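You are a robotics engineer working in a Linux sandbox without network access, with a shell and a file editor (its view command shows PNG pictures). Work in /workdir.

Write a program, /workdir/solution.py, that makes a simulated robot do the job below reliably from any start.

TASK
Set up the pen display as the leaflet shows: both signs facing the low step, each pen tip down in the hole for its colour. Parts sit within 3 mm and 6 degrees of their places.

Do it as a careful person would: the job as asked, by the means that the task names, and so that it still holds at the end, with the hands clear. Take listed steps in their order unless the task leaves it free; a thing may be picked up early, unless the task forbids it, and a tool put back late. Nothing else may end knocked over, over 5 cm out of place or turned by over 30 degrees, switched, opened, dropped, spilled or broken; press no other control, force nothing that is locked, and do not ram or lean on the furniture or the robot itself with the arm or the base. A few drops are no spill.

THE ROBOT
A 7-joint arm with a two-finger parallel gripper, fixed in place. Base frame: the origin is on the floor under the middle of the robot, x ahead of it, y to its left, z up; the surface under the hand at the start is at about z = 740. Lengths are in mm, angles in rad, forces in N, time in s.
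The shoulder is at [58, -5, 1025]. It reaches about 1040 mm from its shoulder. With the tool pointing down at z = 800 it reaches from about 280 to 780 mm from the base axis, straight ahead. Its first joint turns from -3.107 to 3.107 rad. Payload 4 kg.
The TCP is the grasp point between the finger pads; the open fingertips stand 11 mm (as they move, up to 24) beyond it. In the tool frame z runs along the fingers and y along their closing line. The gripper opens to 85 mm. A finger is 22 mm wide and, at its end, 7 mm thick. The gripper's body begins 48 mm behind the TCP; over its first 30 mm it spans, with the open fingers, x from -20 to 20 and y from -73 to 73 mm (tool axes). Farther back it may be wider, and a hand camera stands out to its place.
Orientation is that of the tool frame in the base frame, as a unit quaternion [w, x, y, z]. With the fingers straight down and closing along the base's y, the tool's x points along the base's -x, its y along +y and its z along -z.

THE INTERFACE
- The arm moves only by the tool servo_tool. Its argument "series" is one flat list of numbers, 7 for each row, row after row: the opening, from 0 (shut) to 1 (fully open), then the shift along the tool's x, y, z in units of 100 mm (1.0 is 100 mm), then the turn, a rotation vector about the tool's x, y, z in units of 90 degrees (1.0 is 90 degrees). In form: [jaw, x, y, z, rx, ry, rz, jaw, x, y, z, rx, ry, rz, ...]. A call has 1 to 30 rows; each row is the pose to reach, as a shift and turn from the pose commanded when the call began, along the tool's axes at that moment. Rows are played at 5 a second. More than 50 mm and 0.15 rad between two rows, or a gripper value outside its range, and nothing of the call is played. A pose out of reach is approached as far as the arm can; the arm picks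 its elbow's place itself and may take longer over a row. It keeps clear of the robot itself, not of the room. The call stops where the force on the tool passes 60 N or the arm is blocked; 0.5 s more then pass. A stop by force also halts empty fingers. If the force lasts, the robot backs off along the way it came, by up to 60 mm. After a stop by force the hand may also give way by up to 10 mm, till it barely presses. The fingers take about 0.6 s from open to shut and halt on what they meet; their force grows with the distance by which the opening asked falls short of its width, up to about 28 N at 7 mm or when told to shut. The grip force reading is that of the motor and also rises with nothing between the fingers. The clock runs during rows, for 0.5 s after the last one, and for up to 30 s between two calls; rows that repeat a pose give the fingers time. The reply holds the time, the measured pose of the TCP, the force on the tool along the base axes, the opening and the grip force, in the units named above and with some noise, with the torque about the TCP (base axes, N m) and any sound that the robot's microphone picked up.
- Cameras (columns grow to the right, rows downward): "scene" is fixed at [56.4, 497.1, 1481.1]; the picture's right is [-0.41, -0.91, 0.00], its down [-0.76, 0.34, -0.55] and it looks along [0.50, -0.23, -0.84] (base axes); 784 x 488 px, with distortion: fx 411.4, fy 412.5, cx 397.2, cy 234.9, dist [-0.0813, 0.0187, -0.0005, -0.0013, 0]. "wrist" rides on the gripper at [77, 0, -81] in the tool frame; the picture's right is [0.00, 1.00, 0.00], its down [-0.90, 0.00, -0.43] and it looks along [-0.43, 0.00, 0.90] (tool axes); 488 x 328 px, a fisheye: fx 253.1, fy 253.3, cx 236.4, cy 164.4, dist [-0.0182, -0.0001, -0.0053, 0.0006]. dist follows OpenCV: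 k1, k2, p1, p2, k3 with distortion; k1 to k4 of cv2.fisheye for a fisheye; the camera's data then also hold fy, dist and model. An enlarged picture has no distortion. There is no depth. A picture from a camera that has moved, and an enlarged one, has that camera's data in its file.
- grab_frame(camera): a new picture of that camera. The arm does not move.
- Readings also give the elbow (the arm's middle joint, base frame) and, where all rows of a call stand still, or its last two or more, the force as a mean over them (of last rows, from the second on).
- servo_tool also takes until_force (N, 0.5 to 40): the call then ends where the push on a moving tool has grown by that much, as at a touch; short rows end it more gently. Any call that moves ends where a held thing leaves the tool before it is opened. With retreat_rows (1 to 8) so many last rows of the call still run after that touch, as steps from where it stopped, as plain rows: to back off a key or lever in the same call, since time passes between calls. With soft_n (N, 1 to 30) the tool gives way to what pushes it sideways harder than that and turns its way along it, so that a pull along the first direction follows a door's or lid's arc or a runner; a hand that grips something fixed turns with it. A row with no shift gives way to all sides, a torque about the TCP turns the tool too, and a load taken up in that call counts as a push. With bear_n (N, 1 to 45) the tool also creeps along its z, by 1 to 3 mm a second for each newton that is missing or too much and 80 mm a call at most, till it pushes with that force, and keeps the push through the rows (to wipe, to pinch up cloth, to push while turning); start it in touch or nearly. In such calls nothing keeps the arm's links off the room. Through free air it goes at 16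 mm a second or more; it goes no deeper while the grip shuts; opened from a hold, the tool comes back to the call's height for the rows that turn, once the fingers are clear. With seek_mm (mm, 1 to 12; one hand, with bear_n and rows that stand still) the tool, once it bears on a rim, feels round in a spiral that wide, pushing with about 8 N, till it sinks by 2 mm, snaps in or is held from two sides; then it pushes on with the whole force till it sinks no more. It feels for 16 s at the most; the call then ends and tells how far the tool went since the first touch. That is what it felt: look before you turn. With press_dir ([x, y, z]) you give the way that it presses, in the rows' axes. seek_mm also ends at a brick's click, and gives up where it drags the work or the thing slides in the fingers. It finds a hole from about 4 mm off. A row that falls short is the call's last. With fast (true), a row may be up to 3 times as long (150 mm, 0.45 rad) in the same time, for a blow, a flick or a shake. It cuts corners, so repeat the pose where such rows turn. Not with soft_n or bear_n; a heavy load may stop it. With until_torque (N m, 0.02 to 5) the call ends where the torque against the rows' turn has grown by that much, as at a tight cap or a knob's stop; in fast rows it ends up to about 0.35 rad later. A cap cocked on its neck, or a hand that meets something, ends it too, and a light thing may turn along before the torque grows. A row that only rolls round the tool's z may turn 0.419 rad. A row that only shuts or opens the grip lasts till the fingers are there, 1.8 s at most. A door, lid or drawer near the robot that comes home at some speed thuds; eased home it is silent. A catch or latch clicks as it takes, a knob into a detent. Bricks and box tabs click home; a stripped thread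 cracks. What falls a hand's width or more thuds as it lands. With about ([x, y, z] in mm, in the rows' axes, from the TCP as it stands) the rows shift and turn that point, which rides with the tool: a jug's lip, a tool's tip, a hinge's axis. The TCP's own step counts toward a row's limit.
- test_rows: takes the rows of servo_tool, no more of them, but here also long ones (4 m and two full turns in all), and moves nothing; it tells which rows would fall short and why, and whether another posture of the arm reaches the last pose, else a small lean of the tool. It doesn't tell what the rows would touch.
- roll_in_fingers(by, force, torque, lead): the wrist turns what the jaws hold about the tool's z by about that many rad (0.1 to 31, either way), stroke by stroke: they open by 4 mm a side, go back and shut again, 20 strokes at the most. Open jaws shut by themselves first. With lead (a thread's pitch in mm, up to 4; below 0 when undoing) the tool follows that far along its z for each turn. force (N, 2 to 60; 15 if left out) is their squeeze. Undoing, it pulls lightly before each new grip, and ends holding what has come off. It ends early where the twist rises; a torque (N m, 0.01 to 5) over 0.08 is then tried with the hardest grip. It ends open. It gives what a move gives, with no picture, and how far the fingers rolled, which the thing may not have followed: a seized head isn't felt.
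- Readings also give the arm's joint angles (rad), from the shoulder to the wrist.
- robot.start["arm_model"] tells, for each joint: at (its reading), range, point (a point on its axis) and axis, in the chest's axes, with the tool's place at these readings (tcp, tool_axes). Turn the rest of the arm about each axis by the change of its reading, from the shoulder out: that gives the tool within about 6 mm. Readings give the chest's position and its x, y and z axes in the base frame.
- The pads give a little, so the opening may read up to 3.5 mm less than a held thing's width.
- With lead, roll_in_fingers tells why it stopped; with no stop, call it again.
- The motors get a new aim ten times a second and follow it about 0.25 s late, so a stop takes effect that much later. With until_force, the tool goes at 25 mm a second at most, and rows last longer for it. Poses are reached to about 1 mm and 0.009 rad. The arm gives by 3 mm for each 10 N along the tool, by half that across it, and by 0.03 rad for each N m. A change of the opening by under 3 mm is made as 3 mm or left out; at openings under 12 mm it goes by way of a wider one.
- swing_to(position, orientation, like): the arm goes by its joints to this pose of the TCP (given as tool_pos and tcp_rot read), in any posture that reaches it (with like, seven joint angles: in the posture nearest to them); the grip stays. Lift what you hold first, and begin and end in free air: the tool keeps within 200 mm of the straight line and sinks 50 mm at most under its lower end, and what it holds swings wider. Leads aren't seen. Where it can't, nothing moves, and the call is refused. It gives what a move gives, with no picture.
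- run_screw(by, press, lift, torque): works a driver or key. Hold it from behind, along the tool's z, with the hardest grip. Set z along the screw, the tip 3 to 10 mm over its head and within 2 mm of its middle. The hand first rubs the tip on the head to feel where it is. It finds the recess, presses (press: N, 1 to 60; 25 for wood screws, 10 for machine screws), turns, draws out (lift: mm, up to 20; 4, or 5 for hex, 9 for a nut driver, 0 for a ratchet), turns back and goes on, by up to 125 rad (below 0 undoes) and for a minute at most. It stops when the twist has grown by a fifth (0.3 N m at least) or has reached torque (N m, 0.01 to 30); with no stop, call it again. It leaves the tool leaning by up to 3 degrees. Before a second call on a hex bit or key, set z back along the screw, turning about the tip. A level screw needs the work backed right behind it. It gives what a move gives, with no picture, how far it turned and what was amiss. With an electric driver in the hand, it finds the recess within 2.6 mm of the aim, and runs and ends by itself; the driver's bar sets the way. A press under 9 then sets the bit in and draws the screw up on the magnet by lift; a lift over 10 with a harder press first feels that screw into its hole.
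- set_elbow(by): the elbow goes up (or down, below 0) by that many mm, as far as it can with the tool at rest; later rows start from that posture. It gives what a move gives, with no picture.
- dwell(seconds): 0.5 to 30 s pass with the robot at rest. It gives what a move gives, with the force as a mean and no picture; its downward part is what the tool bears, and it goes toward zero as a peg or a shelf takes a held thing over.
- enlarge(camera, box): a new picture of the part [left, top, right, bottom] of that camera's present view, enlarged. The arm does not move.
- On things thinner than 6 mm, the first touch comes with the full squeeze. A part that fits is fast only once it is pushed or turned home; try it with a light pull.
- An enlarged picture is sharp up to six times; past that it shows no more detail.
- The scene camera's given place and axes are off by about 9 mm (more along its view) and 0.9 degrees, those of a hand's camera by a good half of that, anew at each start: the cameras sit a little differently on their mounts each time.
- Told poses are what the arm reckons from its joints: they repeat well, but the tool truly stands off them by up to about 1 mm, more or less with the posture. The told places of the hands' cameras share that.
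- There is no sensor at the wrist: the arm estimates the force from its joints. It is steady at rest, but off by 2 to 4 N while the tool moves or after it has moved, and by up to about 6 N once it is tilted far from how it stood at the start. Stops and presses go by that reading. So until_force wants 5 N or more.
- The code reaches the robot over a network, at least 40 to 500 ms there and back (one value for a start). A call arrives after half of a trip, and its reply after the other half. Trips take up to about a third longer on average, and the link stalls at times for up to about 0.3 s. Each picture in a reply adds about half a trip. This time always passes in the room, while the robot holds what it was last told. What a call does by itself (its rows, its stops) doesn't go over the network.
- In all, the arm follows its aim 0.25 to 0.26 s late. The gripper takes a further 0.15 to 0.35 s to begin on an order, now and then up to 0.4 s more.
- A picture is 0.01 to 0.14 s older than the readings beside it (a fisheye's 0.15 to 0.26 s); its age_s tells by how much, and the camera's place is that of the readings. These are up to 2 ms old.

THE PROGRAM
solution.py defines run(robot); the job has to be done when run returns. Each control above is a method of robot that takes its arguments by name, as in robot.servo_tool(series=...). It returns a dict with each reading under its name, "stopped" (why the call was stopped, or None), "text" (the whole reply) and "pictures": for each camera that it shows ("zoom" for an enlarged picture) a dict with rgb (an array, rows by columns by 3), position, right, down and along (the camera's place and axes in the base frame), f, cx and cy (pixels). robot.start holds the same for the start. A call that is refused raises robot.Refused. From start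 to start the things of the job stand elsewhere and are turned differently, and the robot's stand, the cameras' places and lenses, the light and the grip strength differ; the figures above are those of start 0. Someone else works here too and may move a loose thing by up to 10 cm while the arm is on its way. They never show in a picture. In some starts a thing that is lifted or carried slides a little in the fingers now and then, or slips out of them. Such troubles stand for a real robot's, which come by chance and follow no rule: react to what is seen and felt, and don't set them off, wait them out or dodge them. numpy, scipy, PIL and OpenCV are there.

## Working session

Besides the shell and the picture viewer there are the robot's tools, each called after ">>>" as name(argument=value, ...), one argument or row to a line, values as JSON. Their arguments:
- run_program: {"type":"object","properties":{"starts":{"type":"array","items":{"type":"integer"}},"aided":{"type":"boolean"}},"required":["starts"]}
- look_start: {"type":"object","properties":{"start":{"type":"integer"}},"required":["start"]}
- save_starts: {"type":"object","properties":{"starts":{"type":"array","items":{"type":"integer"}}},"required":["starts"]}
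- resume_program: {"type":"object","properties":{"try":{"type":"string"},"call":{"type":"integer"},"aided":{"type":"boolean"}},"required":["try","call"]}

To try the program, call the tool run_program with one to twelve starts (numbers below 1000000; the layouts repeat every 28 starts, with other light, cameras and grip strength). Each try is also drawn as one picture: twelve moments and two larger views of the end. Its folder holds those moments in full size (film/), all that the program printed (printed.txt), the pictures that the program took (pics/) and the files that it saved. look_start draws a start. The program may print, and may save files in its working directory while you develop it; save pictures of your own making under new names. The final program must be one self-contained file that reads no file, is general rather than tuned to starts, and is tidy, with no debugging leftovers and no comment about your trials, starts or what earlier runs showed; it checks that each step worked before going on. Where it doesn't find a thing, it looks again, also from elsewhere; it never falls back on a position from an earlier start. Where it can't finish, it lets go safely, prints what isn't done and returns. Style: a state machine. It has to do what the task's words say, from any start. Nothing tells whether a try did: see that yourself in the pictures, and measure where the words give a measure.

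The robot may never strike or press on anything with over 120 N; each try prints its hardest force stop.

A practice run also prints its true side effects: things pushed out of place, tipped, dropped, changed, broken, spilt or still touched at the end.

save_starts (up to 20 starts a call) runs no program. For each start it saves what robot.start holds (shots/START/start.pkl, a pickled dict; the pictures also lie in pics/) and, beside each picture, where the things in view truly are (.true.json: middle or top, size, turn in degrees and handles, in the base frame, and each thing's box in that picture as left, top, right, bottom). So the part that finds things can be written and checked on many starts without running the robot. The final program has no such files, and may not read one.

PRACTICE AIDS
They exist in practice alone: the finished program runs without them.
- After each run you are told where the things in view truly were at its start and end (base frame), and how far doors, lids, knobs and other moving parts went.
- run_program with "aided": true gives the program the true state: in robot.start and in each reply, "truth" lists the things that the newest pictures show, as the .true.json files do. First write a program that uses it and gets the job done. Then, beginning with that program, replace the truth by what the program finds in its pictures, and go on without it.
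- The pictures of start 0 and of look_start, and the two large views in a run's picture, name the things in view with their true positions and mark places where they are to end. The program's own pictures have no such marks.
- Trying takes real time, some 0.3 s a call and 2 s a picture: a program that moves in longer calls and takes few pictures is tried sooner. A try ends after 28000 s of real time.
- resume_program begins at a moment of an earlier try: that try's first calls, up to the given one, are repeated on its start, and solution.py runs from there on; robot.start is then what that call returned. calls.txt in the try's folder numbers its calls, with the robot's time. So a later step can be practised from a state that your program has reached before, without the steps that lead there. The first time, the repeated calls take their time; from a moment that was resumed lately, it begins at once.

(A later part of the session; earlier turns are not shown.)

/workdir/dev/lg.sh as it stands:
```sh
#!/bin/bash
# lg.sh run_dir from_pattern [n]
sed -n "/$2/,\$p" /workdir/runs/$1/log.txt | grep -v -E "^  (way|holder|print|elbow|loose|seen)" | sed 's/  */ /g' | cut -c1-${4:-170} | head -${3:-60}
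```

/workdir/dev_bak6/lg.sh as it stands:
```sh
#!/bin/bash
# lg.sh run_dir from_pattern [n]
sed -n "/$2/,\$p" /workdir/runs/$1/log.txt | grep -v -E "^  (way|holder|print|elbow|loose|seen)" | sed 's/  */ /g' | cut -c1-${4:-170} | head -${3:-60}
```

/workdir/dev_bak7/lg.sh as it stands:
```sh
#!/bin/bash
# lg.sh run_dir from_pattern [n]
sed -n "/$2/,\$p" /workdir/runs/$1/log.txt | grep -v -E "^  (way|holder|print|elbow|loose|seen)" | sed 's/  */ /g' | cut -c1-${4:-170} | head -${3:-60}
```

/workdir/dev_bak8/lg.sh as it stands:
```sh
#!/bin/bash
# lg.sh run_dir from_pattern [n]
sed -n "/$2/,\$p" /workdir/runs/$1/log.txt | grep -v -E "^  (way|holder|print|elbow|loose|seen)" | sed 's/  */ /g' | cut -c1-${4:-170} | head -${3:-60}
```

>>> run_program(
  starts=[217,221,222,223,224,225,226,227,228,229,230,231],
  aided=true,
)

```text
start 217: the program ran to its end; ended at 1019 s after 466 calls; force stops 0; side effects: none; picture: runs/042_start217/film.png
truly, at the start (base frame, mm): resin base middle [483.0, 320.0, 752.0], turned 33.0 degrees; stepped side middle [218.0, 581.0, 846.0], turned -48.0 degrees; stepped side middle [269.0, 526.0, 846.0], turned -48.0 degrees; riser block middle [367.0, 466.0, 777.0], turned 171.0 degrees; pen rail middle [147.0, 415.0, 770.0], turned -48.0 degrees; pen rail middle [190.0, 454.0, 770.0], turned -48.0 degrees; header sign middle [708.0, 169.0, 775.0], turned -50.0 degrees; price sign middle [658.0, 127.0, 766.0], turned -50.0 degrees; green click pen middle [589.0, -8.0, 830.0], turned -50.0 degrees; blue click pen middle [596.0, 76.0, 830.0], turned -50.0 degrees; purple click pen middle [512.0, 81.0, 830.0], turned -50.0 degrees; red click pen middle [636.0, 28.0, 830.0], turned -50.0 degrees; gold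 click pen middle [557.0, 122.0, 830.0], turned -50.0 degrees; pink click pen middle [550.0, 38.0, 830.0], turned -50.0 degrees; pen and sign board middle [628.0, 101.0, 769.0], turned -50.0 degrees
truly, at the end (base frame, mm): resin base middle [483.0, 320.0, 752.0], turned 33.0 degrees; stepped side middle [546.0, 362.0, 852.0], turned 33.0 degrees; stepped side middle [419.0, 281.0, 852.0], turned 33.0 degrees; riser block middle [471.0, 340.0, 777.0], turned -147.0 degrees; pen rail middle [494.0, 302.0, 816.0], turned -147.0 degrees; pen rail middle [470.0, 341.0, 848.0], turned -147.0 degrees; header sign middle [452.0, 369.0, 953.0], turned 33.0 degrees; price sign middle [511.0, 275.0, 784.0], turned 33.0 degrees; green click pen middle [437.0, 322.0, 862.0], turned -148.0 degrees; blue click pen middle [472.0, 341.0, 862.0], turned -148.0 degrees; purple click pen middle [502.0, 363.0, 862.0], turned -148.0 degrees; red click pen middle [461.0, 283.0, 830.0], turned -148.0 degrees; gold click pen middle [492.0, 303.0, 830.0], turned -148.0 degrees; pink click pen middle [527.0, 325.0, 830.0], turned -15.0 degrees; pen display leaflet middle [719.0, 444.0, 873.0], turned -46.0 degrees; pen and sign board middle [627.0, 101.0, 769.0], turned -50.0 degrees
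carry high rail: the fingers are empty
carry pink pen: the fingers are empty
The pen display is set up.
VERDICT ['high rail 0.7mm 180deg'] t 1018

start 221: the program ran to its end; ended at 692 s after 332 calls; force stops 0; side effects: none; picture: runs/042_start221/film.png
truly, at the start (base frame, mm): resin base middle [358.0, 274.0, 752.0], turned 48.0 degrees; stepped side middle [203.0, 629.0, 846.0], turned -57.0 degrees; stepped side middle [244.0, 566.0, 846.0], turned -57.0 degrees; riser block middle [286.0, 510.0, 777.0], turned 33.0 degrees; pen rail middle [107.0, 476.0, 770.0], turned -57.0 degrees; pen rail middle [155.0, 508.0, 770.0], turned -57.0 degrees; header sign middle [700.0, 231.0, 775.0], turned -48.0 degrees; price sign middle [652.0, 188.0, 766.0], turned -48.0 degrees; green click pen middle [586.0, 50.0, 830.0], turned -48.0 degrees; blue click pen middle [591.0, 135.0, 830.0], turned -48.0 degrees; purple click pen middle [507.0, 137.0, 830.0], turned -48.0 degrees; red click pen middle [632.0, 88.0, 830.0], turned -48.0 degrees; gold click pen middle [551.0, 180.0, 830.0], turned -48.0 degrees; pink click pen middle [546.0, 95.0, 830.0], turned -48.0 degrees; pen and sign board middle [622.0, 161.0, 769.0], turned -48.0 degrees
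truly, at the end (base frame, mm): resin base middle [358.0, 274.0, 752.0], turned 48.0 degrees; stepped side middle [408.0, 330.0, 852.0], turned 48.0 degrees; stepped side middle [307.0, 219.0, 852.0], turned 48.0 degrees; riser block middle [340.0, 290.0, 777.0], turned 48.0 degrees; pen rail middle [374.0, 259.0, 816.0], turned -132.0 degrees; pen rail middle [340.0, 290.0, 848.0], turned -132.0 degrees; header sign middle [315.0, 313.0, 953.0], turned 48.0 degrees; price sign middle [398.0, 238.0, 784.0], turned 48.0 degrees; green click pen middle [315.0, 260.0, 862.0], turned -132.0 degrees; blue click pen middle [338.0, 290.0, 862.0], turned -132.0 degrees; purple click pen middle [367.0, 321.0, 862.0], turned -133.0 degrees; red click pen middle [347.0, 231.0, 830.0], turned -133.0 degrees; gold click pen middle [376.0, 259.0, 830.0], turned -132.0 degrees; pink click pen middle [402.0, 288.0, 830.0], turned -133.0 degrees; pen and sign board middle [621.0, 160.0, 769.0], turned -48.0 degrees
The pen display is set up.
VERDICT ok t 692

start 222: the program ran to its end; ended at 847 s after 388 calls; force stops 0; side effects: none; picture: runs/042_start222/film.png
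truly, at the start (base frame, mm): resin base middle [413.0, 279.0, 752.0], turned 45.0 degrees; stepped side middle [251.0, 660.0, 846.0], turned -65.0 degrees; stepped side middle [283.0, 592.0, 846.0], turned -65.0 degrees; riser block middle [305.0, 476.0, 777.0], turned 85.0 degrees; pen rail middle [135.0, 522.0, 770.0], turned -65.0 degrees; pen rail middle [186.0, 546.0, 770.0], turned -65.0 degrees; header sign middle [699.0, 234.0, 775.0], turned -50.0 degrees; price sign middle [650.0, 192.0, 766.0], turned -50.0 degrees; green click pen middle [580.0, 56.0, 830.0], turned -50.0 degrees; blue click pen middle [587.0, 141.0, 830.0], turned -50.0 degrees; purple click pen middle [504.0, 146.0, 830.0], turned -50.0 degrees; red click pen middle [627.0, 93.0, 830.0], turned -50.0 degrees; gold click pen middle [549.0, 187.0, 830.0], turned -50.0 degrees; pink click pen middle [541.0, 102.0, 830.0], turned -50.0 degrees; pen and sign board middle [619.0, 166.0, 769.0], turned -50.0 degrees; stand parts board middle [233.0, 568.0, 753.0], turned -65.0 degrees
truly, at the end (base frame, mm): resin base middle [413.0, 279.0, 752.0], turned 45.0 degrees; stepped side middle [465.0, 334.0, 852.0], turned 45.0 degrees; stepped side middle [359.0, 227.0, 852.0], turned 45.0 degrees; riser block middle [396.0, 296.0, 777.0], turned 45.0 degrees; pen rail middle [428.0, 265.0, 816.0], turned -135.0 degrees; pen rail middle [395.0, 297.0, 848.0], turned -135.0 degrees; header sign middle [372.0, 320.0, 953.0], turned 45.0 degrees; price sign middle [450.0, 242.0, 784.0], turned 45.0 degrees; green click pen middle [369.0, 268.0, 862.0], turned -135.0 degrees; blue click pen middle [394.0, 298.0, 862.0], turned -135.0 degrees; purple click pen middle [422.0, 326.0, 862.0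], turned -135.0 degrees; red click pen middle [399.0, 238.0, 830.0], turned -136.0 degrees; gold click pen middle [427.0, 266.0, 830.0], turned -135.0 degrees; pink click pen middle [458.0, 293.0, 830.0], turned -135.0 degrees; pen and sign board middle [619.0, 166.0, 769.0], turned -50.0 degrees
carry header sign: the fingers are empty
The pen display is set up.
VERDICT ok t 847

start 223: the program ran to its end; ended at 788 s after 330 calls; force stops 0; side effects: none; picture: runs/042_start223/film.png
truly, at the start (base frame, mm): resin base middle [441.0, 266.0, 752.0], turned 52.0 degrees; stepped side middle [203.0, 604.0, 846.0], turned -47.0 degrees; stepped side middle [255.0, 550.0, 846.0], turned -47.0 degrees; riser block middle [322.0, 458.0, 777.0], turned -133.0 degrees; pen rail middle [135.0, 437.0, 770.0], turned -47.0 degrees; pen rail middle [177.0, 476.0, 770.0], turned -47.0 degrees; header sign middle [720.0, 173.0, 775.0], turned -50.0 degrees; price sign middle [671.0, 131.0, 766.0], turned -50.0 degrees; green click pen middle [602.0, -5.0, 830.0], turned -50.0 degrees; blue click pen middle [609.0, 79.0, 830.0], turned -50.0 degrees; purple click pen middle [525.0, 84.0, 830.0], turned -50.0 degrees; red click pen middle [648.0, 31.0, 830.0], turned -50.0 degrees; gold click pen middle [570.0, 125.0, 830.0], turned -50.0 degrees; pink click pen middle [563.0, 40.0, 830.0], turned -50.0 degrees; pen and sign board middle [640.0, 105.0, 769.0], turned -50.0 degrees
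truly, at the end (base frame, mm): resin base middle [441.0, 267.0, 752.0], turned 52.0 degrees; stepped side middle [486.0, 327.0, 852.0], turned 52.0 degrees; stepped side middle [394.0, 208.0, 852.0], turned 52.0 degrees; riser block middle [422.0, 281.0, 777.0], turned -128.0 degrees; pen rail middle [459.0, 253.0, 816.0], turned -128.0 degrees; pen rail middle [422.0, 281.0, 848.0], turned -127.0 degrees; header sign middle [395.0, 302.0, 953.0], turned 53.0 degrees; price sign middle [483.0, 234.0, 784.0], turned 52.0 degrees; green click pen middle [397.0, 251.0, 862.0], turned -127.0 degrees; blue click pen middle [421.0, 282.0, 862.0], turned -128.0 degrees; purple click pen middle [447.0, 311.0, 862.0], turned -128.0 degrees; red click pen middle [436.0, 222.0, 830.0], turned -128.0 degrees; gold click pen middle [457.0, 253.0, 830.0], turned -128.0 degrees; pink click pen middle [482.0, 286.0, 830.0], turned -128.0 degrees; pen display leaflet middle [655.0, 482.0, 873.0], turned -41.0 degrees; pen and sign board middle [640.0, 104.0, 769.0], turned -50.0 degrees
The pen display is set up.
VERDICT ok t 786

start 224: the program ran to its end; ended at 845 s after 340 calls; force stops 0; side effects: none; picture: runs/042_start224/film.png
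truly, at the start (base frame, mm): resin base middle [396.0, 83.0, 752.0], turned -9.0 degrees; stepped side middle [545.0, 426.0, 846.0], turned -105.0 degrees; stepped side middle [526.0, 354.0, 846.0], turned -105.0 degrees; riser block middle [526.0, 273.0, 777.0], turned 54.0 degrees; pen rail middle [367.0, 396.0, 770.0], turned -105.0 degrees; pen rail middle [422.0, 382.0, 770.0], turned -105.0 degrees; header sign middle [570.0, -180.0, 775.0], turned -90.0 degrees; price sign middle [505.0, -180.0, 766.0], turned -90.0 degrees; green click pen middle [365.0, -239.0, 830.0], turned -90.0 degrees; blue click pen middle [425.0, -179.0, 830.0], turned -90.0 degrees; purple click pen middle [364.0, -121.0, 830.0], turned -90.0 degrees; red click pen middle [424.0, -241.0, 830.0], turned -90.0 degrees; gold click pen middle [425.0, -119.0, 830.0], turned -90.0 degrees; pink click pen middle [365.0, -179.0, 830.0], turned -90.0 degrees; pen and sign board middle [465.0, -180.0, 769.0], turned -90.0 degrees; pen display leaflet middle [773.0, 195.0, 873.0], turned -89.0 degrees
truly, at the end (base frame, mm): resin base middle [396.0, 83.0, 752.0], turned -9.0 degrees; stepped side middle [470.0, 72.0, 852.0], turned -9.0 degrees; stepped side middle [322.0, 96.0, 852.0], turned -9.0 degrees; riser block middle [400.0, 107.0, 777.0], turned -9.0 degrees; pen rail middle [392.0, 62.0, 816.0], turned 171.0 degrees; pen rail middle [400.0, 108.0, 848.0], turned 171.0 degrees; header sign middle [405.0, 140.0, 953.0], turned -9.0 degrees; price sign middle [388.0, 30.0, 784.0], turned -9.0 degrees; green click pen middle [361.0, 112.0, 862.0], turned 171.0 degrees; blue click pen middle [400.0, 109.0, 862.0], turned 171.0 degrees; purple click pen middle [439.0, 100.0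, 862.0], turned 171.0 degrees; red click pen middle [351.0, 68.0, 830.0], turned 171.0 degrees; gold click pen middle [394.0, 63.0, 830.0], turned 170.0 degrees; pink click pen middle [434.0, 57.0, 830.0], turned 171.0 degrees; pen and sign board middle [465.0, -180.0, 769.0], turned -90.0 degrees
The pen display is set up.
VERDICT ok t 844

start 225: the program ran to its end; ended at 1036 s after 458 calls; force stops 0; side effects: none; picture: runs/042_start225/film.png
truly, at the start (base frame, mm): resin base middle [508.0, 450.0, 752.0], turned -153.0 degrees; stepped side middle [292.0, 702.0, 846.0], turned -51.0 degrees; stepped side middle [340.0, 644.0, 846.0], turned -51.0 degrees; riser block middle [388.0, 593.0, 777.0], turned 39.0 degrees; pen rail middle [213.0, 540.0, 770.0], turned -51.0 degrees; pen rail middle [257.0, 576.0, 770.0], turned -51.0 degrees; header sign middle [761.0, 316.0, 775.0], turned -42.0 degrees; price sign middle [717.0, 268.0, 766.0], turned -42.0 degrees; green click pen middle [666.0, 125.0, 830.0], turned -42.0 degrees; blue click pen middle [662.0, 209.0, 830.0], turned -42.0 degrees; purple click pen middle [579.0, 203.0, 830.0], turned -42.0 degrees; red click pen middle [708.0, 167.0, 830.0], turned -42.0 degrees; gold click pen middle [618.0, 250.0, 830.0], turned -42.0 degrees; pink click pen middle [622.0, 165.0, 830.0], turned -42.0 degrees; pen and sign board middle [690.0, 238.0, 769.0], turned -42.0 degrees
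truly, at the end (base frame, mm): resin base middle [508.0, 450.0, 752.0], turned -153.0 degrees; stepped side middle [441.0, 416.0, 852.0], turned -153.0 degrees; stepped side middle [576.0, 483.0, 852.0], turned -154.0 degrees; riser block middle [518.0, 429.0, 777.0], turned 27.0 degrees; pen rail middle [498.0, 469.0, 816.0], turned -153.0 degrees; pen rail middle [519.0, 428.0, 848.0], turned -153.0 degrees; header sign middle [534.0, 399.0, 953.0], turned -153.0 degrees; price sign middle [484.0, 498.0, 784.0], turned -153.0 degrees; green click pen middle [556.0, 445.0, 862.0], turned 27.0 degrees; blue click pen middle [519.0, 426.0, 862.0], turned 27.0 degrees; purple click pen middle [593.0, 332.0, 746.0], turned -42.0 degrees; red click pen middle [535.0, 486.0, 830.0], turned 27.0 degrees; gold click pen middle [499.0, 468.0, 830.0], turned 27.0 degrees; pink click pen middle [464.0, 450.0, 830.0], turned 26.0 degrees; pen display leaflet middle [696.0, 669.0, 873.0], turned -48.0 degrees; pen and sign board middle [690.0, 238.0, 769.0], turned -42.0 degrees
carry riser: the fingers are empty
carry purple pen: the fingers are empty
drag purple pen: the fingers cannot get at it
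drag purple pen: the fingers cannot get at it
drag purple pen: the fingers cannot get at it
drag purple pen: the fingers cannot get at it
Not done: purple pen
VERDICT ['blue pen 2.5mm 5deg', 'purple pen 178.3mm 90deg'] t 1035

start 226: the program ran to its end; ended at 786 s after 339 calls; force stops 0; side effects: none; picture: runs/042_start226/film.png
truly, at the start (base frame, mm): resin base middle [332.0, 449.0, 752.0], turned 133.0 degrees; stepped side middle [184.0, 796.0, 846.0], turned -53.0 degrees; stepped side middle [229.0, 736.0, 846.0], turned -53.0 degrees; riser block middle [330.0, 651.0, 774.0], turned -64.0 degrees; pen rail middle [97.0, 637.0, 770.0], turned -53.0 degrees; pen rail middle [143.0, 672.0, 770.0], turned -53.0 degrees; header sign middle [666.0, 339.0, 775.0], turned -49.0 degrees; price sign middle [617.0, 296.0, 766.0], turned -49.0 degrees; green click pen middle [550.0, 160.0, 830.0], turned -49.0 degrees; blue click pen middle [556.0, 244.0, 830.0], turned -49.0 degrees; purple click pen middle [472.0, 248.0, 830.0], turned -49.0 degrees; red click pen middle [596.0, 197.0, 830.0], turned -49.0 degrees; gold click pen middle [516.0, 290.0, 830.0], turned -49.0 degrees; pink click pen middle [511.0, 205.0, 830.0], turned -49.0 degrees; pen and sign board middle [587.0, 270.0, 769.0], turned -49.0 degrees; purple t-shirt middle [913.0, 8.0, 768.0], its own corners (two of the hem, then the upper outer ends) [[945.0, -50.0, 742.0], [986.0, 32.0, 742.0], [984.0, 73.0, 741.0], [886.0, -82.0, 741.0]], the middle of its top edge [857.0, 93.0, 742.0], 20% lying open
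truly, at the end (base frame, mm): resin base middle [332.0, 449.0, 752.0], turned 133.0 degrees; stepped side middle [280.0, 503.0, 852.0], turned 133.0 degrees; stepped side middle [382.0, 393.0, 852.0], turned 133.0 degrees; riser block middle [314.0, 433.0, 777.0], turned -47.0 degrees; pen rail middle [347.0, 464.0, 816.0], turned -47.0 degrees; pen rail middle [314.0, 433.0, 848.0], turned -47.0 degrees; header sign middle [290.0, 410.0, 953.0], turned 133.0 degrees; price sign middle [371.0, 485.0, 784.0], turned 133.0 degrees; green click pen middle [340.0, 402.0, 862.0], turned -47.0 degrees; blue click pen middle [314.0, 434.0, 862.0], turned -47.0 degrees; purple click pen middle [284.0, 462.0, 862.0], turned -47.0 degrees; red click pen middle [376.0, 434.0, 830.0], turned -47.0 degrees; gold click pen middle [347.0, 462.0, 830.0], turned -47.0 degrees; pink click pen middle [320.0, 495.0, 830.0], turned -47.0 degrees; pen display leaflet middle [651.0, 598.0, 873.0], turned -42.0 degrees
The pen display is set up.
VERDICT ok t 785

start 227: the program ran to its end; ended at 794 s after 354 calls; force stops 0; side effects: none; picture: runs/042_start227/film.png
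truly, at the start (base frame, mm): resin base middle [430.0, 335.0, 752.0], turned -112.0 degrees; stepped side middle [268.0, 667.0, 846.0], turned -53.0 degrees; stepped side middle [313.0, 607.0, 846.0], turned -53.0 degrees; riser block middle [373.0, 514.0, 777.0], turned -140.0 degrees; pen rail middle [182.0, 508.0, 770.0], turned -53.0 degrees; pen rail middle [227.0, 542.0, 770.0], turned -53.0 degrees; header sign middle [742.0, 205.0, 775.0], turned -45.0 degrees; price sign middle [697.0, 159.0, 766.0], turned -45.0 degrees; green click pen middle [639.0, 18.0, 830.0], turned -45.0 degrees; blue click pen middle [639.0, 103.0, 830.0], turned -45.0 degrees; purple click pen middle [555.0, 101.0, 830.0], turned -45.0 degrees; red click pen middle [682.0, 58.0, 830.0], turned -45.0 degrees; gold click pen middle [596.0, 146.0, 830.0], turned -45.0 degrees; pink click pen middle [596.0, 61.0, 830.0], turned -45.0 degrees; stand parts board middle [268.0, 573.0, 753.0], turned -53.0 degrees
truly, at the end (base frame, mm): resin base middle [430.0, 335.0, 752.0], turned -112.0 degrees; stepped side middle [403.0, 264.0, 852.0], turned -112.0 degrees; stepped side middle [459.0, 404.0, 852.0], turned -112.0 degrees; riser block middle [452.0, 326.0, 777.0], turned -112.0 degrees; pen rail middle [410.0, 343.0, 816.0], turned -112.0 degrees; pen rail middle [452.0, 325.0, 848.0], turned -112.0 degrees; header sign middle [483.0, 313.0, 953.0], turned -112.0 degrees; price sign middle [380.0, 354.0, 784.0], turned -112.0 degrees; green click pen middle [469.0, 363.0, 862.0], turned 68.0 degrees; blue click pen middle [454.0, 326.0, 862.0], turned 68.0 degrees; purple click pen middle [438.0, 286.0, 862.0], turned 69.0 degrees; red click pen middle [426.0, 379.0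, 830.0], turned 68.0 degrees; gold click pen middle [411.0, 342.0, 830.0], turned 68.0 degrees; pink click pen middle [396.0, 304.0, 830.0], turned 68.0 degrees; pen display leaflet middle [729.0, 534.0, 873.0], turned -43.0 degrees
The pen display is set up.
VERDICT ok t 793

start 228: the program ran to its end; ended at 848 s after 392 calls; force stops 0; side effects: none; picture: runs/042_start228/film.png
truly, at the start (base frame, mm): resin base middle [508.0, 12.0, 752.0], turned -97.0 degrees; stepped side middle [556.0, 379.0, 846.0], turned -107.0 degrees; stepped side middle [534.0, 307.0, 846.0], turned -107.0 degrees; riser block middle [510.0, 235.0, 777.0], turned 12.0 degrees; pen rail middle [378.0, 355.0, 770.0], turned -107.0 degrees; pen rail middle [432.0, 338.0, 770.0], turned -107.0 degrees; header sign middle [564.0, -253.0, 775.0], turned -87.0 degrees; price sign middle [499.0, -257.0, 766.0], turned -87.0 degrees; green click pen middle [362.0, -323.0, 830.0], turned -87.0 degrees; blue click pen middle [418.0, -260.0, 830.0], turned -87.0 degrees; purple click pen middle [354.0, -206.0, 830.0], turned -87.0 degrees; red click pen middle [421.0, -322.0, 830.0], turned -87.0 degrees; gold click pen middle [415.0, -200.0, 830.0], turned -87.0 degrees; pink click pen middle [358.0, -263.0, 830.0], turned -87.0 degrees; stand parts board middle [481.0, 323.0, 753.0], turned -107.0 degrees
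truly, at the end (base frame, mm): resin base middle [508.0, 12.0, 752.0], turned -97.0 degrees; stepped side middle [500.0, -62.0, 852.0], turned -97.0 degrees; stepped side middle [518.0, 87.0, 852.0], turned -97.0 degrees; riser block middle [532.0, 10.0, 777.0], turned 83.0 degrees; pen rail middle [486.0, 16.0, 816.0], turned -97.0 degrees; pen rail middle [532.0, 10.0, 848.0], turned -97.0 degrees; header sign middle [565.0, 6.0, 953.0], turned -97.0 degrees; price sign middle [455.0, 19.0, 784.0], turned -97.0 degrees; green click pen middle [538.0, 50.0, 862.0], turned 173.0 degrees; blue click pen middle [534.0, 11.0, 862.0], turned 84.0 degrees; purple click pen middle [529.0, -29.0, 862.0], turned 83.0 degrees; red click pen middle [489.0, 57.0, 830.0], turned 83.0 degrees; gold click pen middle [487.0, 17.0, 830.0], turned 83.0 degrees; pink click pen middle [482.0, -26.0, 830.0], turned 84.0 degrees; pen display leaflet middle [773.0, -65.0, 873.0], turned -90.0 degrees; pen and sign board middle [459.0, -259.0, 769.0], turned -87.0 degrees
carry pink pen: the fingers are empty
The pen display is set up.
VERDICT ok t 847

start 229: the program ran to its end; ended at 1159 s after 467 calls; force stops 0; side effects: none; picture: runs/042_start229/film.png
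truly, at the start (base frame, mm): resin base middle [359.0, 425.0, 752.0], turned 88.0 degrees; stepped side middle [85.0, 668.0, 846.0], turned -41.0 degrees; stepped side middle [141.0, 619.0, 846.0], turned -41.0 degrees; riser block middle [197.0, 576.0, 777.0], turned 49.0 degrees; pen rail middle [34.0, 494.0, 770.0], turned -41.0 degrees; pen rail middle [72.0, 538.0, 770.0], turned -41.0 degrees; header sign middle [601.0, 276.0, 775.0], turned -45.0 degrees; price sign middle [555.0, 230.0, 766.0], turned -45.0 degrees; green click pen middle [497.0, 89.0, 830.0], turned -45.0 degrees; blue click pen middle [497.0, 174.0, 830.0], turned -45.0 degrees; purple click pen middle [414.0, 172.0, 830.0], turned -45.0 degrees; red click pen middle [541.0, 129.0, 830.0], turned -45.0 degrees; gold click pen middle [455.0, 216.0, 830.0], turned -45.0 degrees; pink click pen middle [455.0, 131.0, 830.0], turned -45.0 degrees; pen and sign board middle [527.0, 202.0, 769.0], turned -45.0 degrees; pen display leaflet middle [576.0, 591.0, 873.0], turned -42.0 degrees
truly, at the end (base frame, mm): resin base middle [359.0, 425.0, 752.0], turned 88.0 degrees; stepped side middle [360.0, 500.0, 852.0], turned 88.0 degrees; stepped side middle [356.0, 350.0, 852.0], turned 88.0 degrees; riser block middle [335.0, 426.0, 777.0], turned 88.0 degrees; pen rail middle [380.0, 425.0, 816.0], turned -92.0 degrees; pen rail middle [334.0, 426.0, 848.0], turned -92.0 degrees; header sign middle [302.0, 427.0, 953.0], turned 89.0 degrees; price sign middle [413.0, 423.0, 784.0], turned 88.0 degrees; green click pen middle [335.0, 387.0, 862.0], turned -92.0 degrees; blue click pen middle [333.0, 426.0, 862.0], turned -92.0 degrees; purple click pen middle [337.0, 466.0, 862.0],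 turned -92.0 degrees; red click pen middle [378.0, 383.0, 830.0], turned -92.0 degrees; gold click pen middle [379.0, 425.0, 830.0], turned -92.0 degrees; pink click pen middle [380.0, 464.0, 830.0], turned -92.0 degrees; pen display leaflet middle [576.0, 591.0, 873.0], turned -42.0 degrees; pen and sign board middle [527.0, 202.0, 769.0], turned -45.0 degrees
The pen display is set up.
VERDICT ok t 1157

start 230: the program ran to its end; ended at 848 s after 331 calls; force stops 0; side effects: none; picture: runs/042_start230/film.png
truly, at the start (base frame, mm): resin base middle [451.0, 375.0, 752.0], turned 139.0 degrees; stepped side middle [185.0, 641.0, 846.0], turned -37.0 degrees; stepped side middle [245.0, 596.0, 846.0], turned -37.0 degrees; riser block middle [310.0, 531.0, 777.0], turned 7.0 degrees; pen rail middle [145.0, 465.0, 770.0], turned -37.0 degrees; pen rail middle [180.0, 511.0, 770.0], turned -37.0 degrees; header sign middle [707.0, 240.0, 775.0], turned -45.0 degrees; price sign middle [661.0, 194.0, 766.0], turned -45.0 degrees; green click pen middle [603.0, 54.0, 830.0], turned -45.0 degrees; blue click pen middle [603.0, 138.0, 830.0], turned -45.0 degrees; purple click pen middle [520.0, 136.0, 830.0], turned -45.0 degrees; red click pen middle [647.0, 94.0, 830.0], turned -45.0 degrees; gold click pen middle [561.0, 181.0, 830.0], turned -45.0 degrees; pink click pen middle [561.0, 96.0, 830.0], turned -45.0 degrees; pen and sign board middle [633.0, 166.0, 769.0], turned -45.0 degrees; pen display leaflet middle [642.0, 573.0, 873.0], turned -52.0 degrees
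truly, at the end (base frame, mm): resin base middle [451.0, 375.0, 752.0], turned 139.0 degrees; stepped side middle [394.0, 424.0, 852.0], turned 139.0 degrees; stepped side middle [507.0, 325.0, 852.0], turned 139.0 degrees; riser block middle [435.0, 357.0, 777.0], turned -41.0 degrees; pen rail middle [465.0, 392.0, 816.0], turned 139.0 degrees; pen rail middle [435.0, 357.0, 848.0], turned 139.0 degrees; header sign middle [414.0, 332.0, 953.0], turned 139.0 degrees; price sign middle [486.0, 416.0, 784.0], turned 139.0 degrees; green click pen middle [464.0, 330.0, 862.0], turned -41.0 degrees; blue click pen middle [436.0, 358.0, 862.0], turned -41.0 degrees; purple click pen middle [405.0, 384.0, 862.0], turned -41.0 degrees; red click pen middle [497.0, 365.0, 830.0], turned -41.0 degrees; gold click pen middle [464.0, 391.0, 830.0], turned -41.0 degrees; pink click pen middle [434.0, 417.0, 830.0], turned -41.0 degrees; pen display leaflet middle [642.0, 573.0, 873.0], turned -52.0 degrees; pen and sign board middle [633.0, 167.0, 769.0], turned -45.0 degrees
The pen display is set up.
VERDICT ok t 846

start 231: the program ran to its end; ended at 781 s after 365 calls; force stops 0; side effects: none; picture: runs/042_start231/film.png
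truly, at the start (base frame, mm): resin base middle [362.0, 298.0, 752.0], turned 161.0 degrees; stepped side middle [188.0, 619.0, 846.0], turned -45.0 degrees; stepped side middle [241.0, 566.0, 846.0], turned -45.0 degrees; riser block middle [293.0, 520.0, 777.0], turned 45.0 degrees; pen rail middle [125.0, 450.0, 770.0], turned -45.0 degrees; pen rail middle [165.0, 491.0, 770.0], turned -45.0 degrees; header sign middle [684.0, 209.0, 775.0], turned -49.0 degrees; price sign middle [635.0, 166.0, 766.0], turned -49.0 degrees; green click pen middle [568.0, 29.0, 830.0], turned -49.0 degrees; blue click pen middle [574.0, 114.0, 830.0], turned -49.0 degrees; purple click pen middle [490.0, 117.0, 830.0], turned -49.0 degrees; red click pen middle [615.0, 66.0, 830.0], turned -49.0 degrees; gold click pen middle [534.0, 159.0, 830.0], turned -49.0 degrees; pink click pen middle [529.0, 74.0, 830.0], turned -49.0 degrees; pen and sign board middle [605.0, 140.0, 769.0], turned -49.0 degrees
truly, at the end (base frame, mm): resin base middle [362.0, 298.0, 752.0], turned 161.0 degrees; stepped side middle [291.0, 321.0, 852.0], turned 161.0 degrees; stepped side middle [433.0, 273.0, 852.0], turned 161.0 degrees; riser block middle [355.0, 275.0, 777.0], turned 162.0 degrees; pen rail middle [369.0, 319.0, 816.0], turned 161.0 degrees; pen rail middle [354.0, 275.0, 848.0], turned 161.0 degrees; header sign middle [344.0, 243.0, 953.0], turned 161.0 degrees; price sign middle [380.0, 348.0, 784.0], turned 161.0 degrees; green click pen middle [394.0, 263.0, 862.0], turned -19.0 degrees; blue click pen middle [356.0, 276.0, 862.0], turned -19.0 degrees; purple click pen middle [315.0, 287.0, 862.0], turned -19.0 degrees; red click pen middle [408.0, 306.0, 830.0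], turned -19.0 degrees; gold click pen middle [369.0, 320.0, 830.0], turned -19.0 degrees; pink click pen middle [332.0, 332.0, 830.0], turned -19.0 degrees; stand parts board middle [202.0, 527.0, 753.0], turned -45.0 degrees
approach riser: it is not where it was
The pen display is set up.
VERDICT ok t 780
```

```bash
cd /workdir/dev; ./lg.sh 042_start225 "carry purple" 50 220; echo; ./lg.sh 042_start217 "carry high rail" 40 220
```

```text
[674] carry purple pen J [-0.1 0.9 -1. 1.2 0.7 1.4 -0. ]
TROUBLE the fingers are empty 677.9 0.0 stopped in row 16: the held thing left the tool; the commanded pose is now the measured one
[678] recover purple pen J [ 0.3 0.8 -1. 0.5 0.7 2. 0.6]
[682] survey purple pen J [ 0.4 0.7 -1. 0.4 0.7 2. 0.6]
[695] choose purple pen J [ 1.1 1. -1. 0.3 0.8 1.9 0.5]
[695] search purple pen J [ 1.1 1. -1. 0.3 0.8 1.9 0.5]
 guesses [([652.1, 396.9, 750.6, 0.4, -1.1, 0.6], 0.57, 72), ([653.7, 400.2, 753.9, 0.7, -1.5, 0.6], 0.56, 70)]
 examine [654.771 398.627 745.5 0.646 -1.473 0.646] 0.81 305 True 1.6
 examine [544.605 277.518 745.5 -1.726 -0.767 -1.726] 0.96 361 True 1.6
[716] choose purple pen J [ 0.4 1. -0.7 0.6 0.5 1.7 -1.6]
[716] approach red pen J [ 0.4 1. -0.7 0.6 0.5 1.7 -1.6]
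 plan base [-40. -22. -6.5 0. 0. 3.142] grasp [ 0. 0. 134. 2.221 2.221 0. ] 1.1
 part [ 0.769 -0.247 2.558 0.023 0.008 0. ] 0.96 102
[728] take red pen J [ 0.1 1.1 -0.9 0.5 0.7 1.7 0.4]
 grip 11.2 [0.8 1.5 0.7] [ 0.338 0.141 -0.113 -0.003 0.003 -0.008]
 lifted [ 0.9 1.6 -2. ]
[737] carry red pen J [ 0.1 1.1 -0.9 0.6 0.8 1.6 0.3]
[750] insert red pen J [ 0.7 1.1 -0.9 0.4 0.8 1.8 1.1]
 down [ 0.682 1.458 2.226 0.004 -0.003 0.003] [-1.11 -1.794 0.3 ]
[756] release red pen J [ 0.6 1.2 -1. 0.6 0.8 1.6 1. ]
[761] check_pen red pen J [ 0.7 1.1 -0.9 0.4 0.8 1.7 1.1]
 stands [(0.97, 80, np.False_), (0.97, 81, np.False_)]
[767] choose red pen J [ 0.7 1.1 -0.8 0.4 0.7 1.8 -0.5]
[767] approach gold pen J [ 0.7 1.1 -0.8 0.4 0.7 1.8 -0.5]
 plan base [ 0. -22. -6.5 0. 0. 3.142] grasp [ 0. 0. 134. 2.221 2.221 0. ] 0.2
 part [-0.75 -1.264 0.785 -0.056 -0.01 0. ] 0.67 71
 part [-0.26 -2.575 -5.889 -0.039 -0.013 0. ] 0.68 67
[776] take gold pen J [ 0.1 1. -0.9 0.9 0.7 1.5 0. ]
 grip 11.2 [ 0.2 2.4 -0.6] [-0.333 -0.115 -0.173 -0.002 -0.001 -0.002]
 lifted [ 1. 1.6 -1.2]
[784] carry gold pen J [ 0.1 1. -0.9 0.9 0.7 1.5 0. ]
[797] insert gold pen J [ 0.6 1.1 -1. 0.7 0.8 1.7 0.9]
 down [-0.228 0.364 2.292 0.003 0.001 0.005] [-1.112 -1.793 0.3 ]
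[804] release gold pen J [ 0.5 1.1 -1. 0.9 0.8 1.5 0.8]
[808] check_pen gold pen J [ 0.6 1. -1. 0.7 0.8 1.6 0.9]
 stands [(0.95, 79, np.False_), (0.97, 81, np.False_)]
[814] choose gold pen J [ 0.6 0.9 -0.8 0.7 0.6 1.7 -0.6]
[814] approach pink pen J [ 0.6 0.9 -0.8 0.7 0.6 1.7 -0.6]
 plan base [ 40. -22. -6.5 0. 0. 3.142] grasp [ 0. 0. 134. 2.221 2.221 0. ] 0.2
 part [ 0.87 -1.994 1.022 0.013 -0.024 0. ] 0.84 89
[825] take pink pen J [-0.1 0.9 -0.9 1.1 0.7 1.4 0.1]
 grip 11.2 [-0.5 1.6 1.4] [-0.065 0.106 -0.209 -0.003 0.003 0.003]
 lifted [-0.4 0.9 -2. ]
[834] carry pink pen J [-0.1 0.9 -0.9 1.1 0.7 1.4 0.1]
[847] insert pink pen J [ 0.5 1. -1. 0.9 0.8 1.6 0.8]
 down [ 0.423 0.25 2.261 -0. -0.001 0.005] [-0.803 -0.495 -0.4 ]
[853] release pink pen J [ 0.5 1. -1. 1.1 0.8 1.4 0.7]
[858] check_pen pink pen J [ 0.5 1. -1. 1. 0.8 1.5 0.8]
 stands [(0.86, 71, np.False_), (0.87, 71, np.False_)]
[864] choose pink pen J [ 0.6 0.8 -0.8 0.9 0.6 1.6 -0.7]

[320] carry high rail J [ 0.8 0.8 -0.7 1.8 0.7 0.8 0.4]
TROUBLE the fingers are empty 322.4 17.2 stopped in row 7: the held thing left the tool; the commanded pose is now the measured one
[322] recover high rail J [ 0.7 0.6 -0.9 1.6 0.5 1.2 0.6]
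[326] survey high rail J [ 0.7 0.6 -0.9 1.5 0.5 1.3 0.6]
[340] choose high rail J [ 0.9 0.7 -0.8 1. 0.5 1.6 0.6]
[340] search high rail J [ 0.9 0.7 -0.8 1. 0.5 1.6 0.6]
 guesses [([215.6, 481.8, 763.2, 0.1, -0.0, -0.8], 0.88, 286), ([216.1, 481.5, 762.1, -0.0, -0.1, 2.3], 0.88, 285), ([210.3, 484.1, 789.6, 0.2, 0.2, -0.8], 0.67, 221), ([193.5, 506.4, 763.4, 0.1, 0.0, -0.8], 0.67, 207)]
 examine [215.664 480.862 761.442 -0.213 0.095 -0.834] 0.99 575 True -0.1
 examine [215.681 480.876 761.436 -0.21 0.094 -0.834] 0.99 575 True -0.1
[364] choose high rail J [ 1. 0.6 -0.5 1.4 0.3 1.3 -0.7]
[364] approach high rail J [ 1. 0.6 -0.5 1.4 0.3 1.3 -0.7]
 plan base [ 0. 24. 80. 0. 0. 3.142] grasp [ 6. -0. 21.5 0. 3.142 0. ] 6.0
 part [ 0.54 -0.193 -0.064 -0. -0.001 -0. ] 1.0 221
[370] take high rail J [ 0.8 1. -0.8 1.3 0.5 1.3 0.7]
 grip 36.0 [2.1 1.7 4. ] [ 0.317 0.556 -2.001 -0.01 -0.002 -0.001]
 rock? [ 0.4 0.2 -0.4]
 rock? [ 0.4 0.2 -0.4]
 rock? [ 0.4 0.2 -0.4]
 rock? [ 0.4 0.2 -0.4]
 lifted [ 0.4 0.2 -0.4]
[379] carry high rail J [ 0.8 1. -0.8 1.4 0.6 1.2 0.7]
 part [-0.204 -0.212 -0.496 -0.001 -0.002 0. ] 0.83 108
[396] insert high rail J [ 0.4 0.7 -0.4 1.4 0.3 1.1 -0.4]
 down [-0.026 0.185 -1.032 -0.004 0.003 -0.002] [-0.403 0.487 2.8 ]
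 part [-0.033 -0.02 0.299 -0. -0.002 -0.001] 0.91 105
[400] release high rail J [ 0.4 0.7 -0.4 1.5 0.3 1. -0.4]
[405] check high rail J [ 0.4 0.7 -0.5 1.4 0.3 1.2 -0.4]
 part [ 0.217 0.289 -0.479 -0. -0. -0.003] 0.94 196
 settle [ 0.217 0.289 -0.479 -0. -0. -0.003] 0.23
[405] choose high rail J [ 0.4 0.7 -0.5 1.4 0.3 1.2 -0.4]
[405] approach price sign J [ 0.4 0.7 -0.5 1.4 0.3 1.2 -0.4]
 plan base [ 0. -54. 4. 0. 0. 0.] grasp [ 4. 0. 36. 3.142 0. 0. ] 6.1
 part [ 0.437 0.065 0.085 -0.005 0. 0.001] 0.99 177
[409] take price sign J [ 0.2 0.8 -0.1 1. 0.1 1.4 -1.1]
 grip 4.0 [1. 0.4 0.4] [-0.28 0.399 0.094 0.002 -0.007 -0.001]
 lifted [ 0.7 0.3 -0.1]
[418] carry price sign J [ 0.2 1. -0.1 1.1 0.1 1.1 -1.1]
 part [-0.141 0.581 0. 0.001 -0. -0. ] 1.0 103
[429] insert price sign J [ 0.2 0.8 -0.5 1.5 0.3 1. -0.2]
 down [ 0.308 1.073 3.997 0.076 -0.002 0.002] [1.081 0.027 0. ]
```

View /workdir/runs/042_start225/film.png

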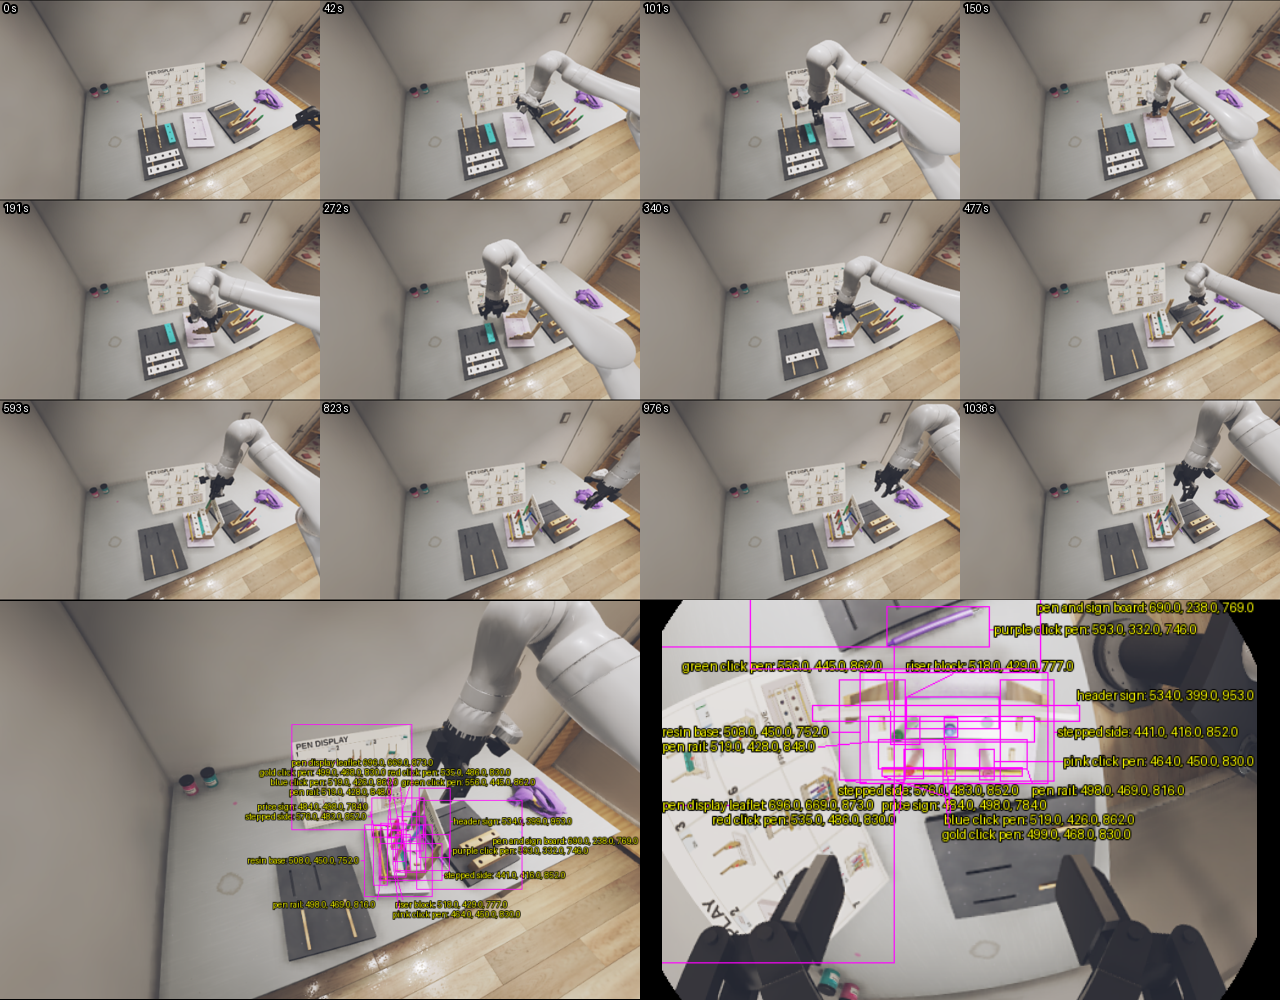

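```bash
cd /workdir/dev; cat off.py; cat t7.py; ls ../runs/042_start225/states | tail -20
```

```text
# offline helpers
import sys, json, pickle, glob, os, time
sys.path.insert(0,'/workdir/dev')
src=''.join(open(f).read() for f in sorted(glob.glob('/workdir/dev/p[0-9]_*.py')))
exec(compile(src,'core','exec'))
np.set_printoptions(precision=3,suppress=True,linewidth=170)
def told(p):
    T=np.eye(4); T[:3,:3]=Rotation.from_matrix(np.array([p['right'],p['down'],p['along']]).T).as_matrix(); T[:3,3]=p['position']; return T
s_,c_=0.4308,0.9024
M0=np.eye(4); M0[:3,:3]=Rotation.from_matrix(np.array([[0,1,0],[-c_,0,-s_],[-s_,0,c_]]).T).as_matrix(); M0[:3,3]=[77.2,0,-81.4]
def loadpic(f):
    p=json.load(open(f[:-4]+'.json')); p['rgb']=cv2.imread(f)[:,:,::-1].copy(); return p
def wview(p,mount=None,width=85):
    if isinstance(p,str): p=loadpic(p)
    return View(p,told(p)@inv(M0),M0.copy() if mount is None else mount,width)
def sview(p):
    if isinstance(p,str): p=loadpic(p)
    return View(p,np.eye(4),told(p))
def draw(view,items,others=(),sc=2):
    im=cv2.resize(view.rgb.astype(np.uint8),None,fx=sc,fy=sc,interpolation=cv2.INTER_CUBIC)
    for shape,T in items:
        o,w,_,pts=edge_terms(shape,T,view,others,1.5)
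        u=view.pixels(apply(T,pts))
        for (x,y),ok in zip(u,(abs(o)<0.9)&(w>0.2)):
            cv2.circle(im,(int(((x+.5)*sc-.5)*16),int(((y+.5)*sc-.5)*16)),14,(0,255,0) if ok else (255,0,0),-1,cv2.LINE_AA,4)
    return im
def save(ims,nc=3,f='/workdir/dev/a.png'):
    H=max(i.shape[0] for i in ims); W=max(i.shape[1] for i in ims); nr=(len(ims)+nc-1)//nc
    M=np.zeros((H*nr,W*nc,3),np.uint8)
    for k,i in enumerate(ims):
        r,c=divmod(k,nc); M[r*H:r*H+i.shape[0],c*W:c*W+i.shape[1]]=i
    cv2.imwrite(f,M[:,:,::-1])
def truth(i):
    T={}
    for c in ('scene','wrist'):
        for t in json.load(open(f'/workdir/shots/{i}/pics/000_{c}.true.json'))['things']: T[(t['name'],tuple(t['centre']))]=t
    return list(T.values())
def log(*a): print(*a)
def true_world(i,arm):
    W=World(arm); L=truth(i); T={t['name']:t for t in L}
    P=lambda t,z:flat(*t['centre'][:2],z,np.radians(t['yaw']))
    W.base.set(P(T['resin base'],764))
    if 'stand parts board' in T: W.parts_board.set(P(T['stand parts board'],758))
    else:
        S=[t for t in L if t['name']=='stepped side']; c=np.mean([t['centre'] for t in S],0)
        W.parts_board.set(flat(*c[:2],758,np.radians(S[0]['yaw']))@shift(37.5*(len(S)>1),-56,0))
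    if 'pen and sign board' in T: W.pen_board.set(P(T['pen and sign board'],758))
    elif 'header sign' in T: W.pen_board.set(P(T['header sign'],758)@shift(0,-105,0))
    else: return None
    W.riser.set(P(T['riser block'],758))
    return W
def run_mount(run):
    for l in open(f'/workdir/runs/{run}/log.txt'):
        if 'residual' in l:
            d=np.array(l[l.rindex('[')+1:l.rindex(']')].split(),float)
            b=np.array(l[l.index('[')+1:l.index(']')].split(),float)
            st=json.load(open(f'/workdir/runs/{run}/pics/000_wrist.json'))
            return M0@untwist(d),untwist(b)
class _R: pass
def load_job(run, t, name=''):
    """the job's state as saved nearest before time t"""
    import os
    g={}; 
    src=open('/workdir/dev/hooks.py').read(); exec(src[src.index('def _shared'):src.rindex('def resume')], globals())
    r=_R(); r.start=pickle.load(open('/workdir/shots/0/start.pkl','rb')); job=Job(r)
    fs=sorted(glob.glob(f'/workdir/runs/{run}/states/*{name}.pkl')); f=[f for f in fs if float(os.path.basename(f).split('_')[0])<=t+0.06][-1]
    load_state(job,f); job.arm.T=job.arm.aim; return job
def zooms(run):
    times=[float(l.split()[1]) for l in open(f'/workdir/runs/{run}/calls.txt') if 'enlarge' in l]
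    return list(zip(times,sorted(glob.glob(f'/workdir/runs/{run}/pics/*_zoom.png'), key=lambda f:int(f.split('/')[-1].split('_')[0]))))
def jview(job,f,width):
    p=loadpic(f); p['rgb']=p['rgb']/job.eyes.white; return View(p,camera_pose(p)@inv(job.eyes.told_mount),job.eyes.mount,width)
def state_times(run,name):
    return [float(os.path.basename(f).split('_')[0]) for f in sorted(glob.glob(f'/workdir/runs/{run}/states/*_{name}.pkl'))]
def wides(run):
    times=[float(l.split()[1]) for l in open(f'/workdir/runs/{run}/calls.txt') if 'grab_frame' in l]
    files=sorted(glob.glob(f'/workdir/runs/{run}/pics/*_wrist.png')+glob.glob(f'/workdir/runs/{run}/pics/*_scene.png'), key=lambda f:int(f.split('/')[-1].split('_')[0]))[2:]
    return list(zip(times,files))
from rec_test import *
rng=np.random.default_rng(1); res={}
for name,y0 in (('price sign',40),('header sign',105)):
  for i in range(0,28,2):
    for k in range(2):
        A,W,M,p=setup(i,name)
        while True:
            y=y0+rng.choice([-1,1])*rng.uniform(12,38); lie=p.kind.lies[rng.integers(2)]; yaw=rng.normal()*0.15+np.pi*rng.integers(2); x=rng.normal()*15
            T=W.pen_board.T@p.kind.lying(lie,x,y,0,yaw)
            if y<138 and W.gap(apply(T,p.kind.points)+UP,p)>0: break
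        p.rest_on(None,T); t0=time.time(); t=M.plan(p)
        print(name[:5],i,round(y),'NONE' if t is None else f'{t.seat.holder.name[:5]} {t.seat.sink} g{t.grasp.T[:3,3].round()} c{t.cost:.0f}',round(time.time()-t0,1),flush=True)
00728.1_take.pkl
00749.9_insert.pkl
00767.2_choose.pkl
00775.6_take.pkl
00797.3_insert.pkl
00814.5_choose.pkl
00825.3_take.pkl
00846.9_insert.pkl
00864.3_choose.pkl
00877.0_survey.pkl
00889.3_locate.pkl
00905.1_choose.pkl
00917.8_survey.pkl
00930.1_locate.pkl
00945.7_choose.pkl
00957.3_survey.pkl
00970.2_locate.pkl
00990.2_choose.pkl
01001.6_survey.pkl
01013.8_choose.pkl
```

```bash
cd /workdir; grep -h -E "^(carry|take|insert|lower).*(empty)" runs/03[1-9]*/printed.txt runs/042*/printed.txt | sort | uniq -c; grep -E "^\[" runs/042_start229/log.txt | awk '{printf "%s %s %s %s; ", $1,$2,$3,($4=="J"?"":$4)}' | sed 's/ J / /g' | cut -c1-3500
```

```text
      1 carry gold pen: the fingers are empty
      4 carry header sign: the fingers are empty
      3 carry high rail: the fingers are empty
      1 carry left side: the fingers are empty
      2 carry pink pen: the fingers are empty
      1 carry purple pen: the fingers are empty
      1 carry right side: the fingers are empty
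      3 carry riser: the fingers are empty
      1 take green pen: the fingers are empty
      1 take price sign: the fingers are empty
[0] find_base [; [5] calibrate [; [45] find_boards [; [45] read_pen_board [; [89] search riser ; [118] choose riser ; [118] approach left side; [136] take left side; [146] carry left side; [164] insert left side; [169] insert left side; [176] insert left side; [184] insert left side; [191] insert left side; [199] insert left side; [206] insert left side; [214] insert left side; [222] insert left side; [230] release left side; [236] check left side; [236] choose left side; [236] approach right side; [249] take right side; [260] carry right side; [279] insert right side; [284] insert right side; [293] release right side; [299] check right side; [299] choose right side; [299] approach riser ; [307] take riser ; [320] carry riser ; [343] insert riser ; [348] release riser ; [355] check riser ; [355] choose riser ; [355] approach low rail; [364] take low rail; [373] carry low rail; [388] insert low rail; [394] release low rail; [401] check low rail; [401] choose low rail; [401] approach high rail; [410] take high rail; [419] carry high rail; [438] insert high rail; [444] release high rail; [450] check high rail; [450] choose high rail; [450] approach price sign; [460] take price sign; [471] carry price sign; [487] insert price sign; [493] release price sign; [499] check price sign; [516] choose price sign; [516] approach header sign; [524] take header sign; [534] carry header sign; [550] insert header sign; [555] insert header sign; [564] insert header sign; [574] insert header sign; [582] insert header sign; [591] insert header sign; [600] insert header sign; [610] insert header sign; [618] insert header sign; [626] insert header sign; [629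] put_back header sign; [650] survey header sign; [672] locate header sign; [688] search header sign; [752] choose header sign; [752] approach header sign; [764] take header sign; [773] carry header sign; [789] insert header sign; [796] release header sign; [802] check header sign; [820] choose header sign; [820] approach green pen; [830] take green pen; [841] carry green pen; [854] insert green pen; [862] release green pen; [866] check_pen green pen; [874] choose green pen; [874] approach blue pen; [882] take blue pen; [893] carry blue pen; [906] insert blue pen; [913] release blue pen; [918] check_pen blue pen; [926] choose blue pen; [926] approach purple pen; [934] take purple pen; [945] carry purple pen; [958] insert purple pen; [965] release purple pen; [970] check_pen purple pen; [978] choose purple pen; [978] approach red pen; [986] take red pen; [998] carry red pen; [1010] insert red pen; [1018] release red pen; [1023] check_pen red pen; [1030] choose red pen; [1030] approach gold pen; [1037] take gold pen; [1049] carry gold pen; [1061] insert gold pen; [1069] release gold pen; [1074] check_pen gold pen; [1081] choose gold pen; [1081] approach pink pen; [1089] take pink pen; [1100] carry pink pen; [1113] insert pink pen; [1120] release pink pen; [1125] check_pen pink pen; [1133] choose pink pen; [1133] inspect [; [1149] park [; 
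```

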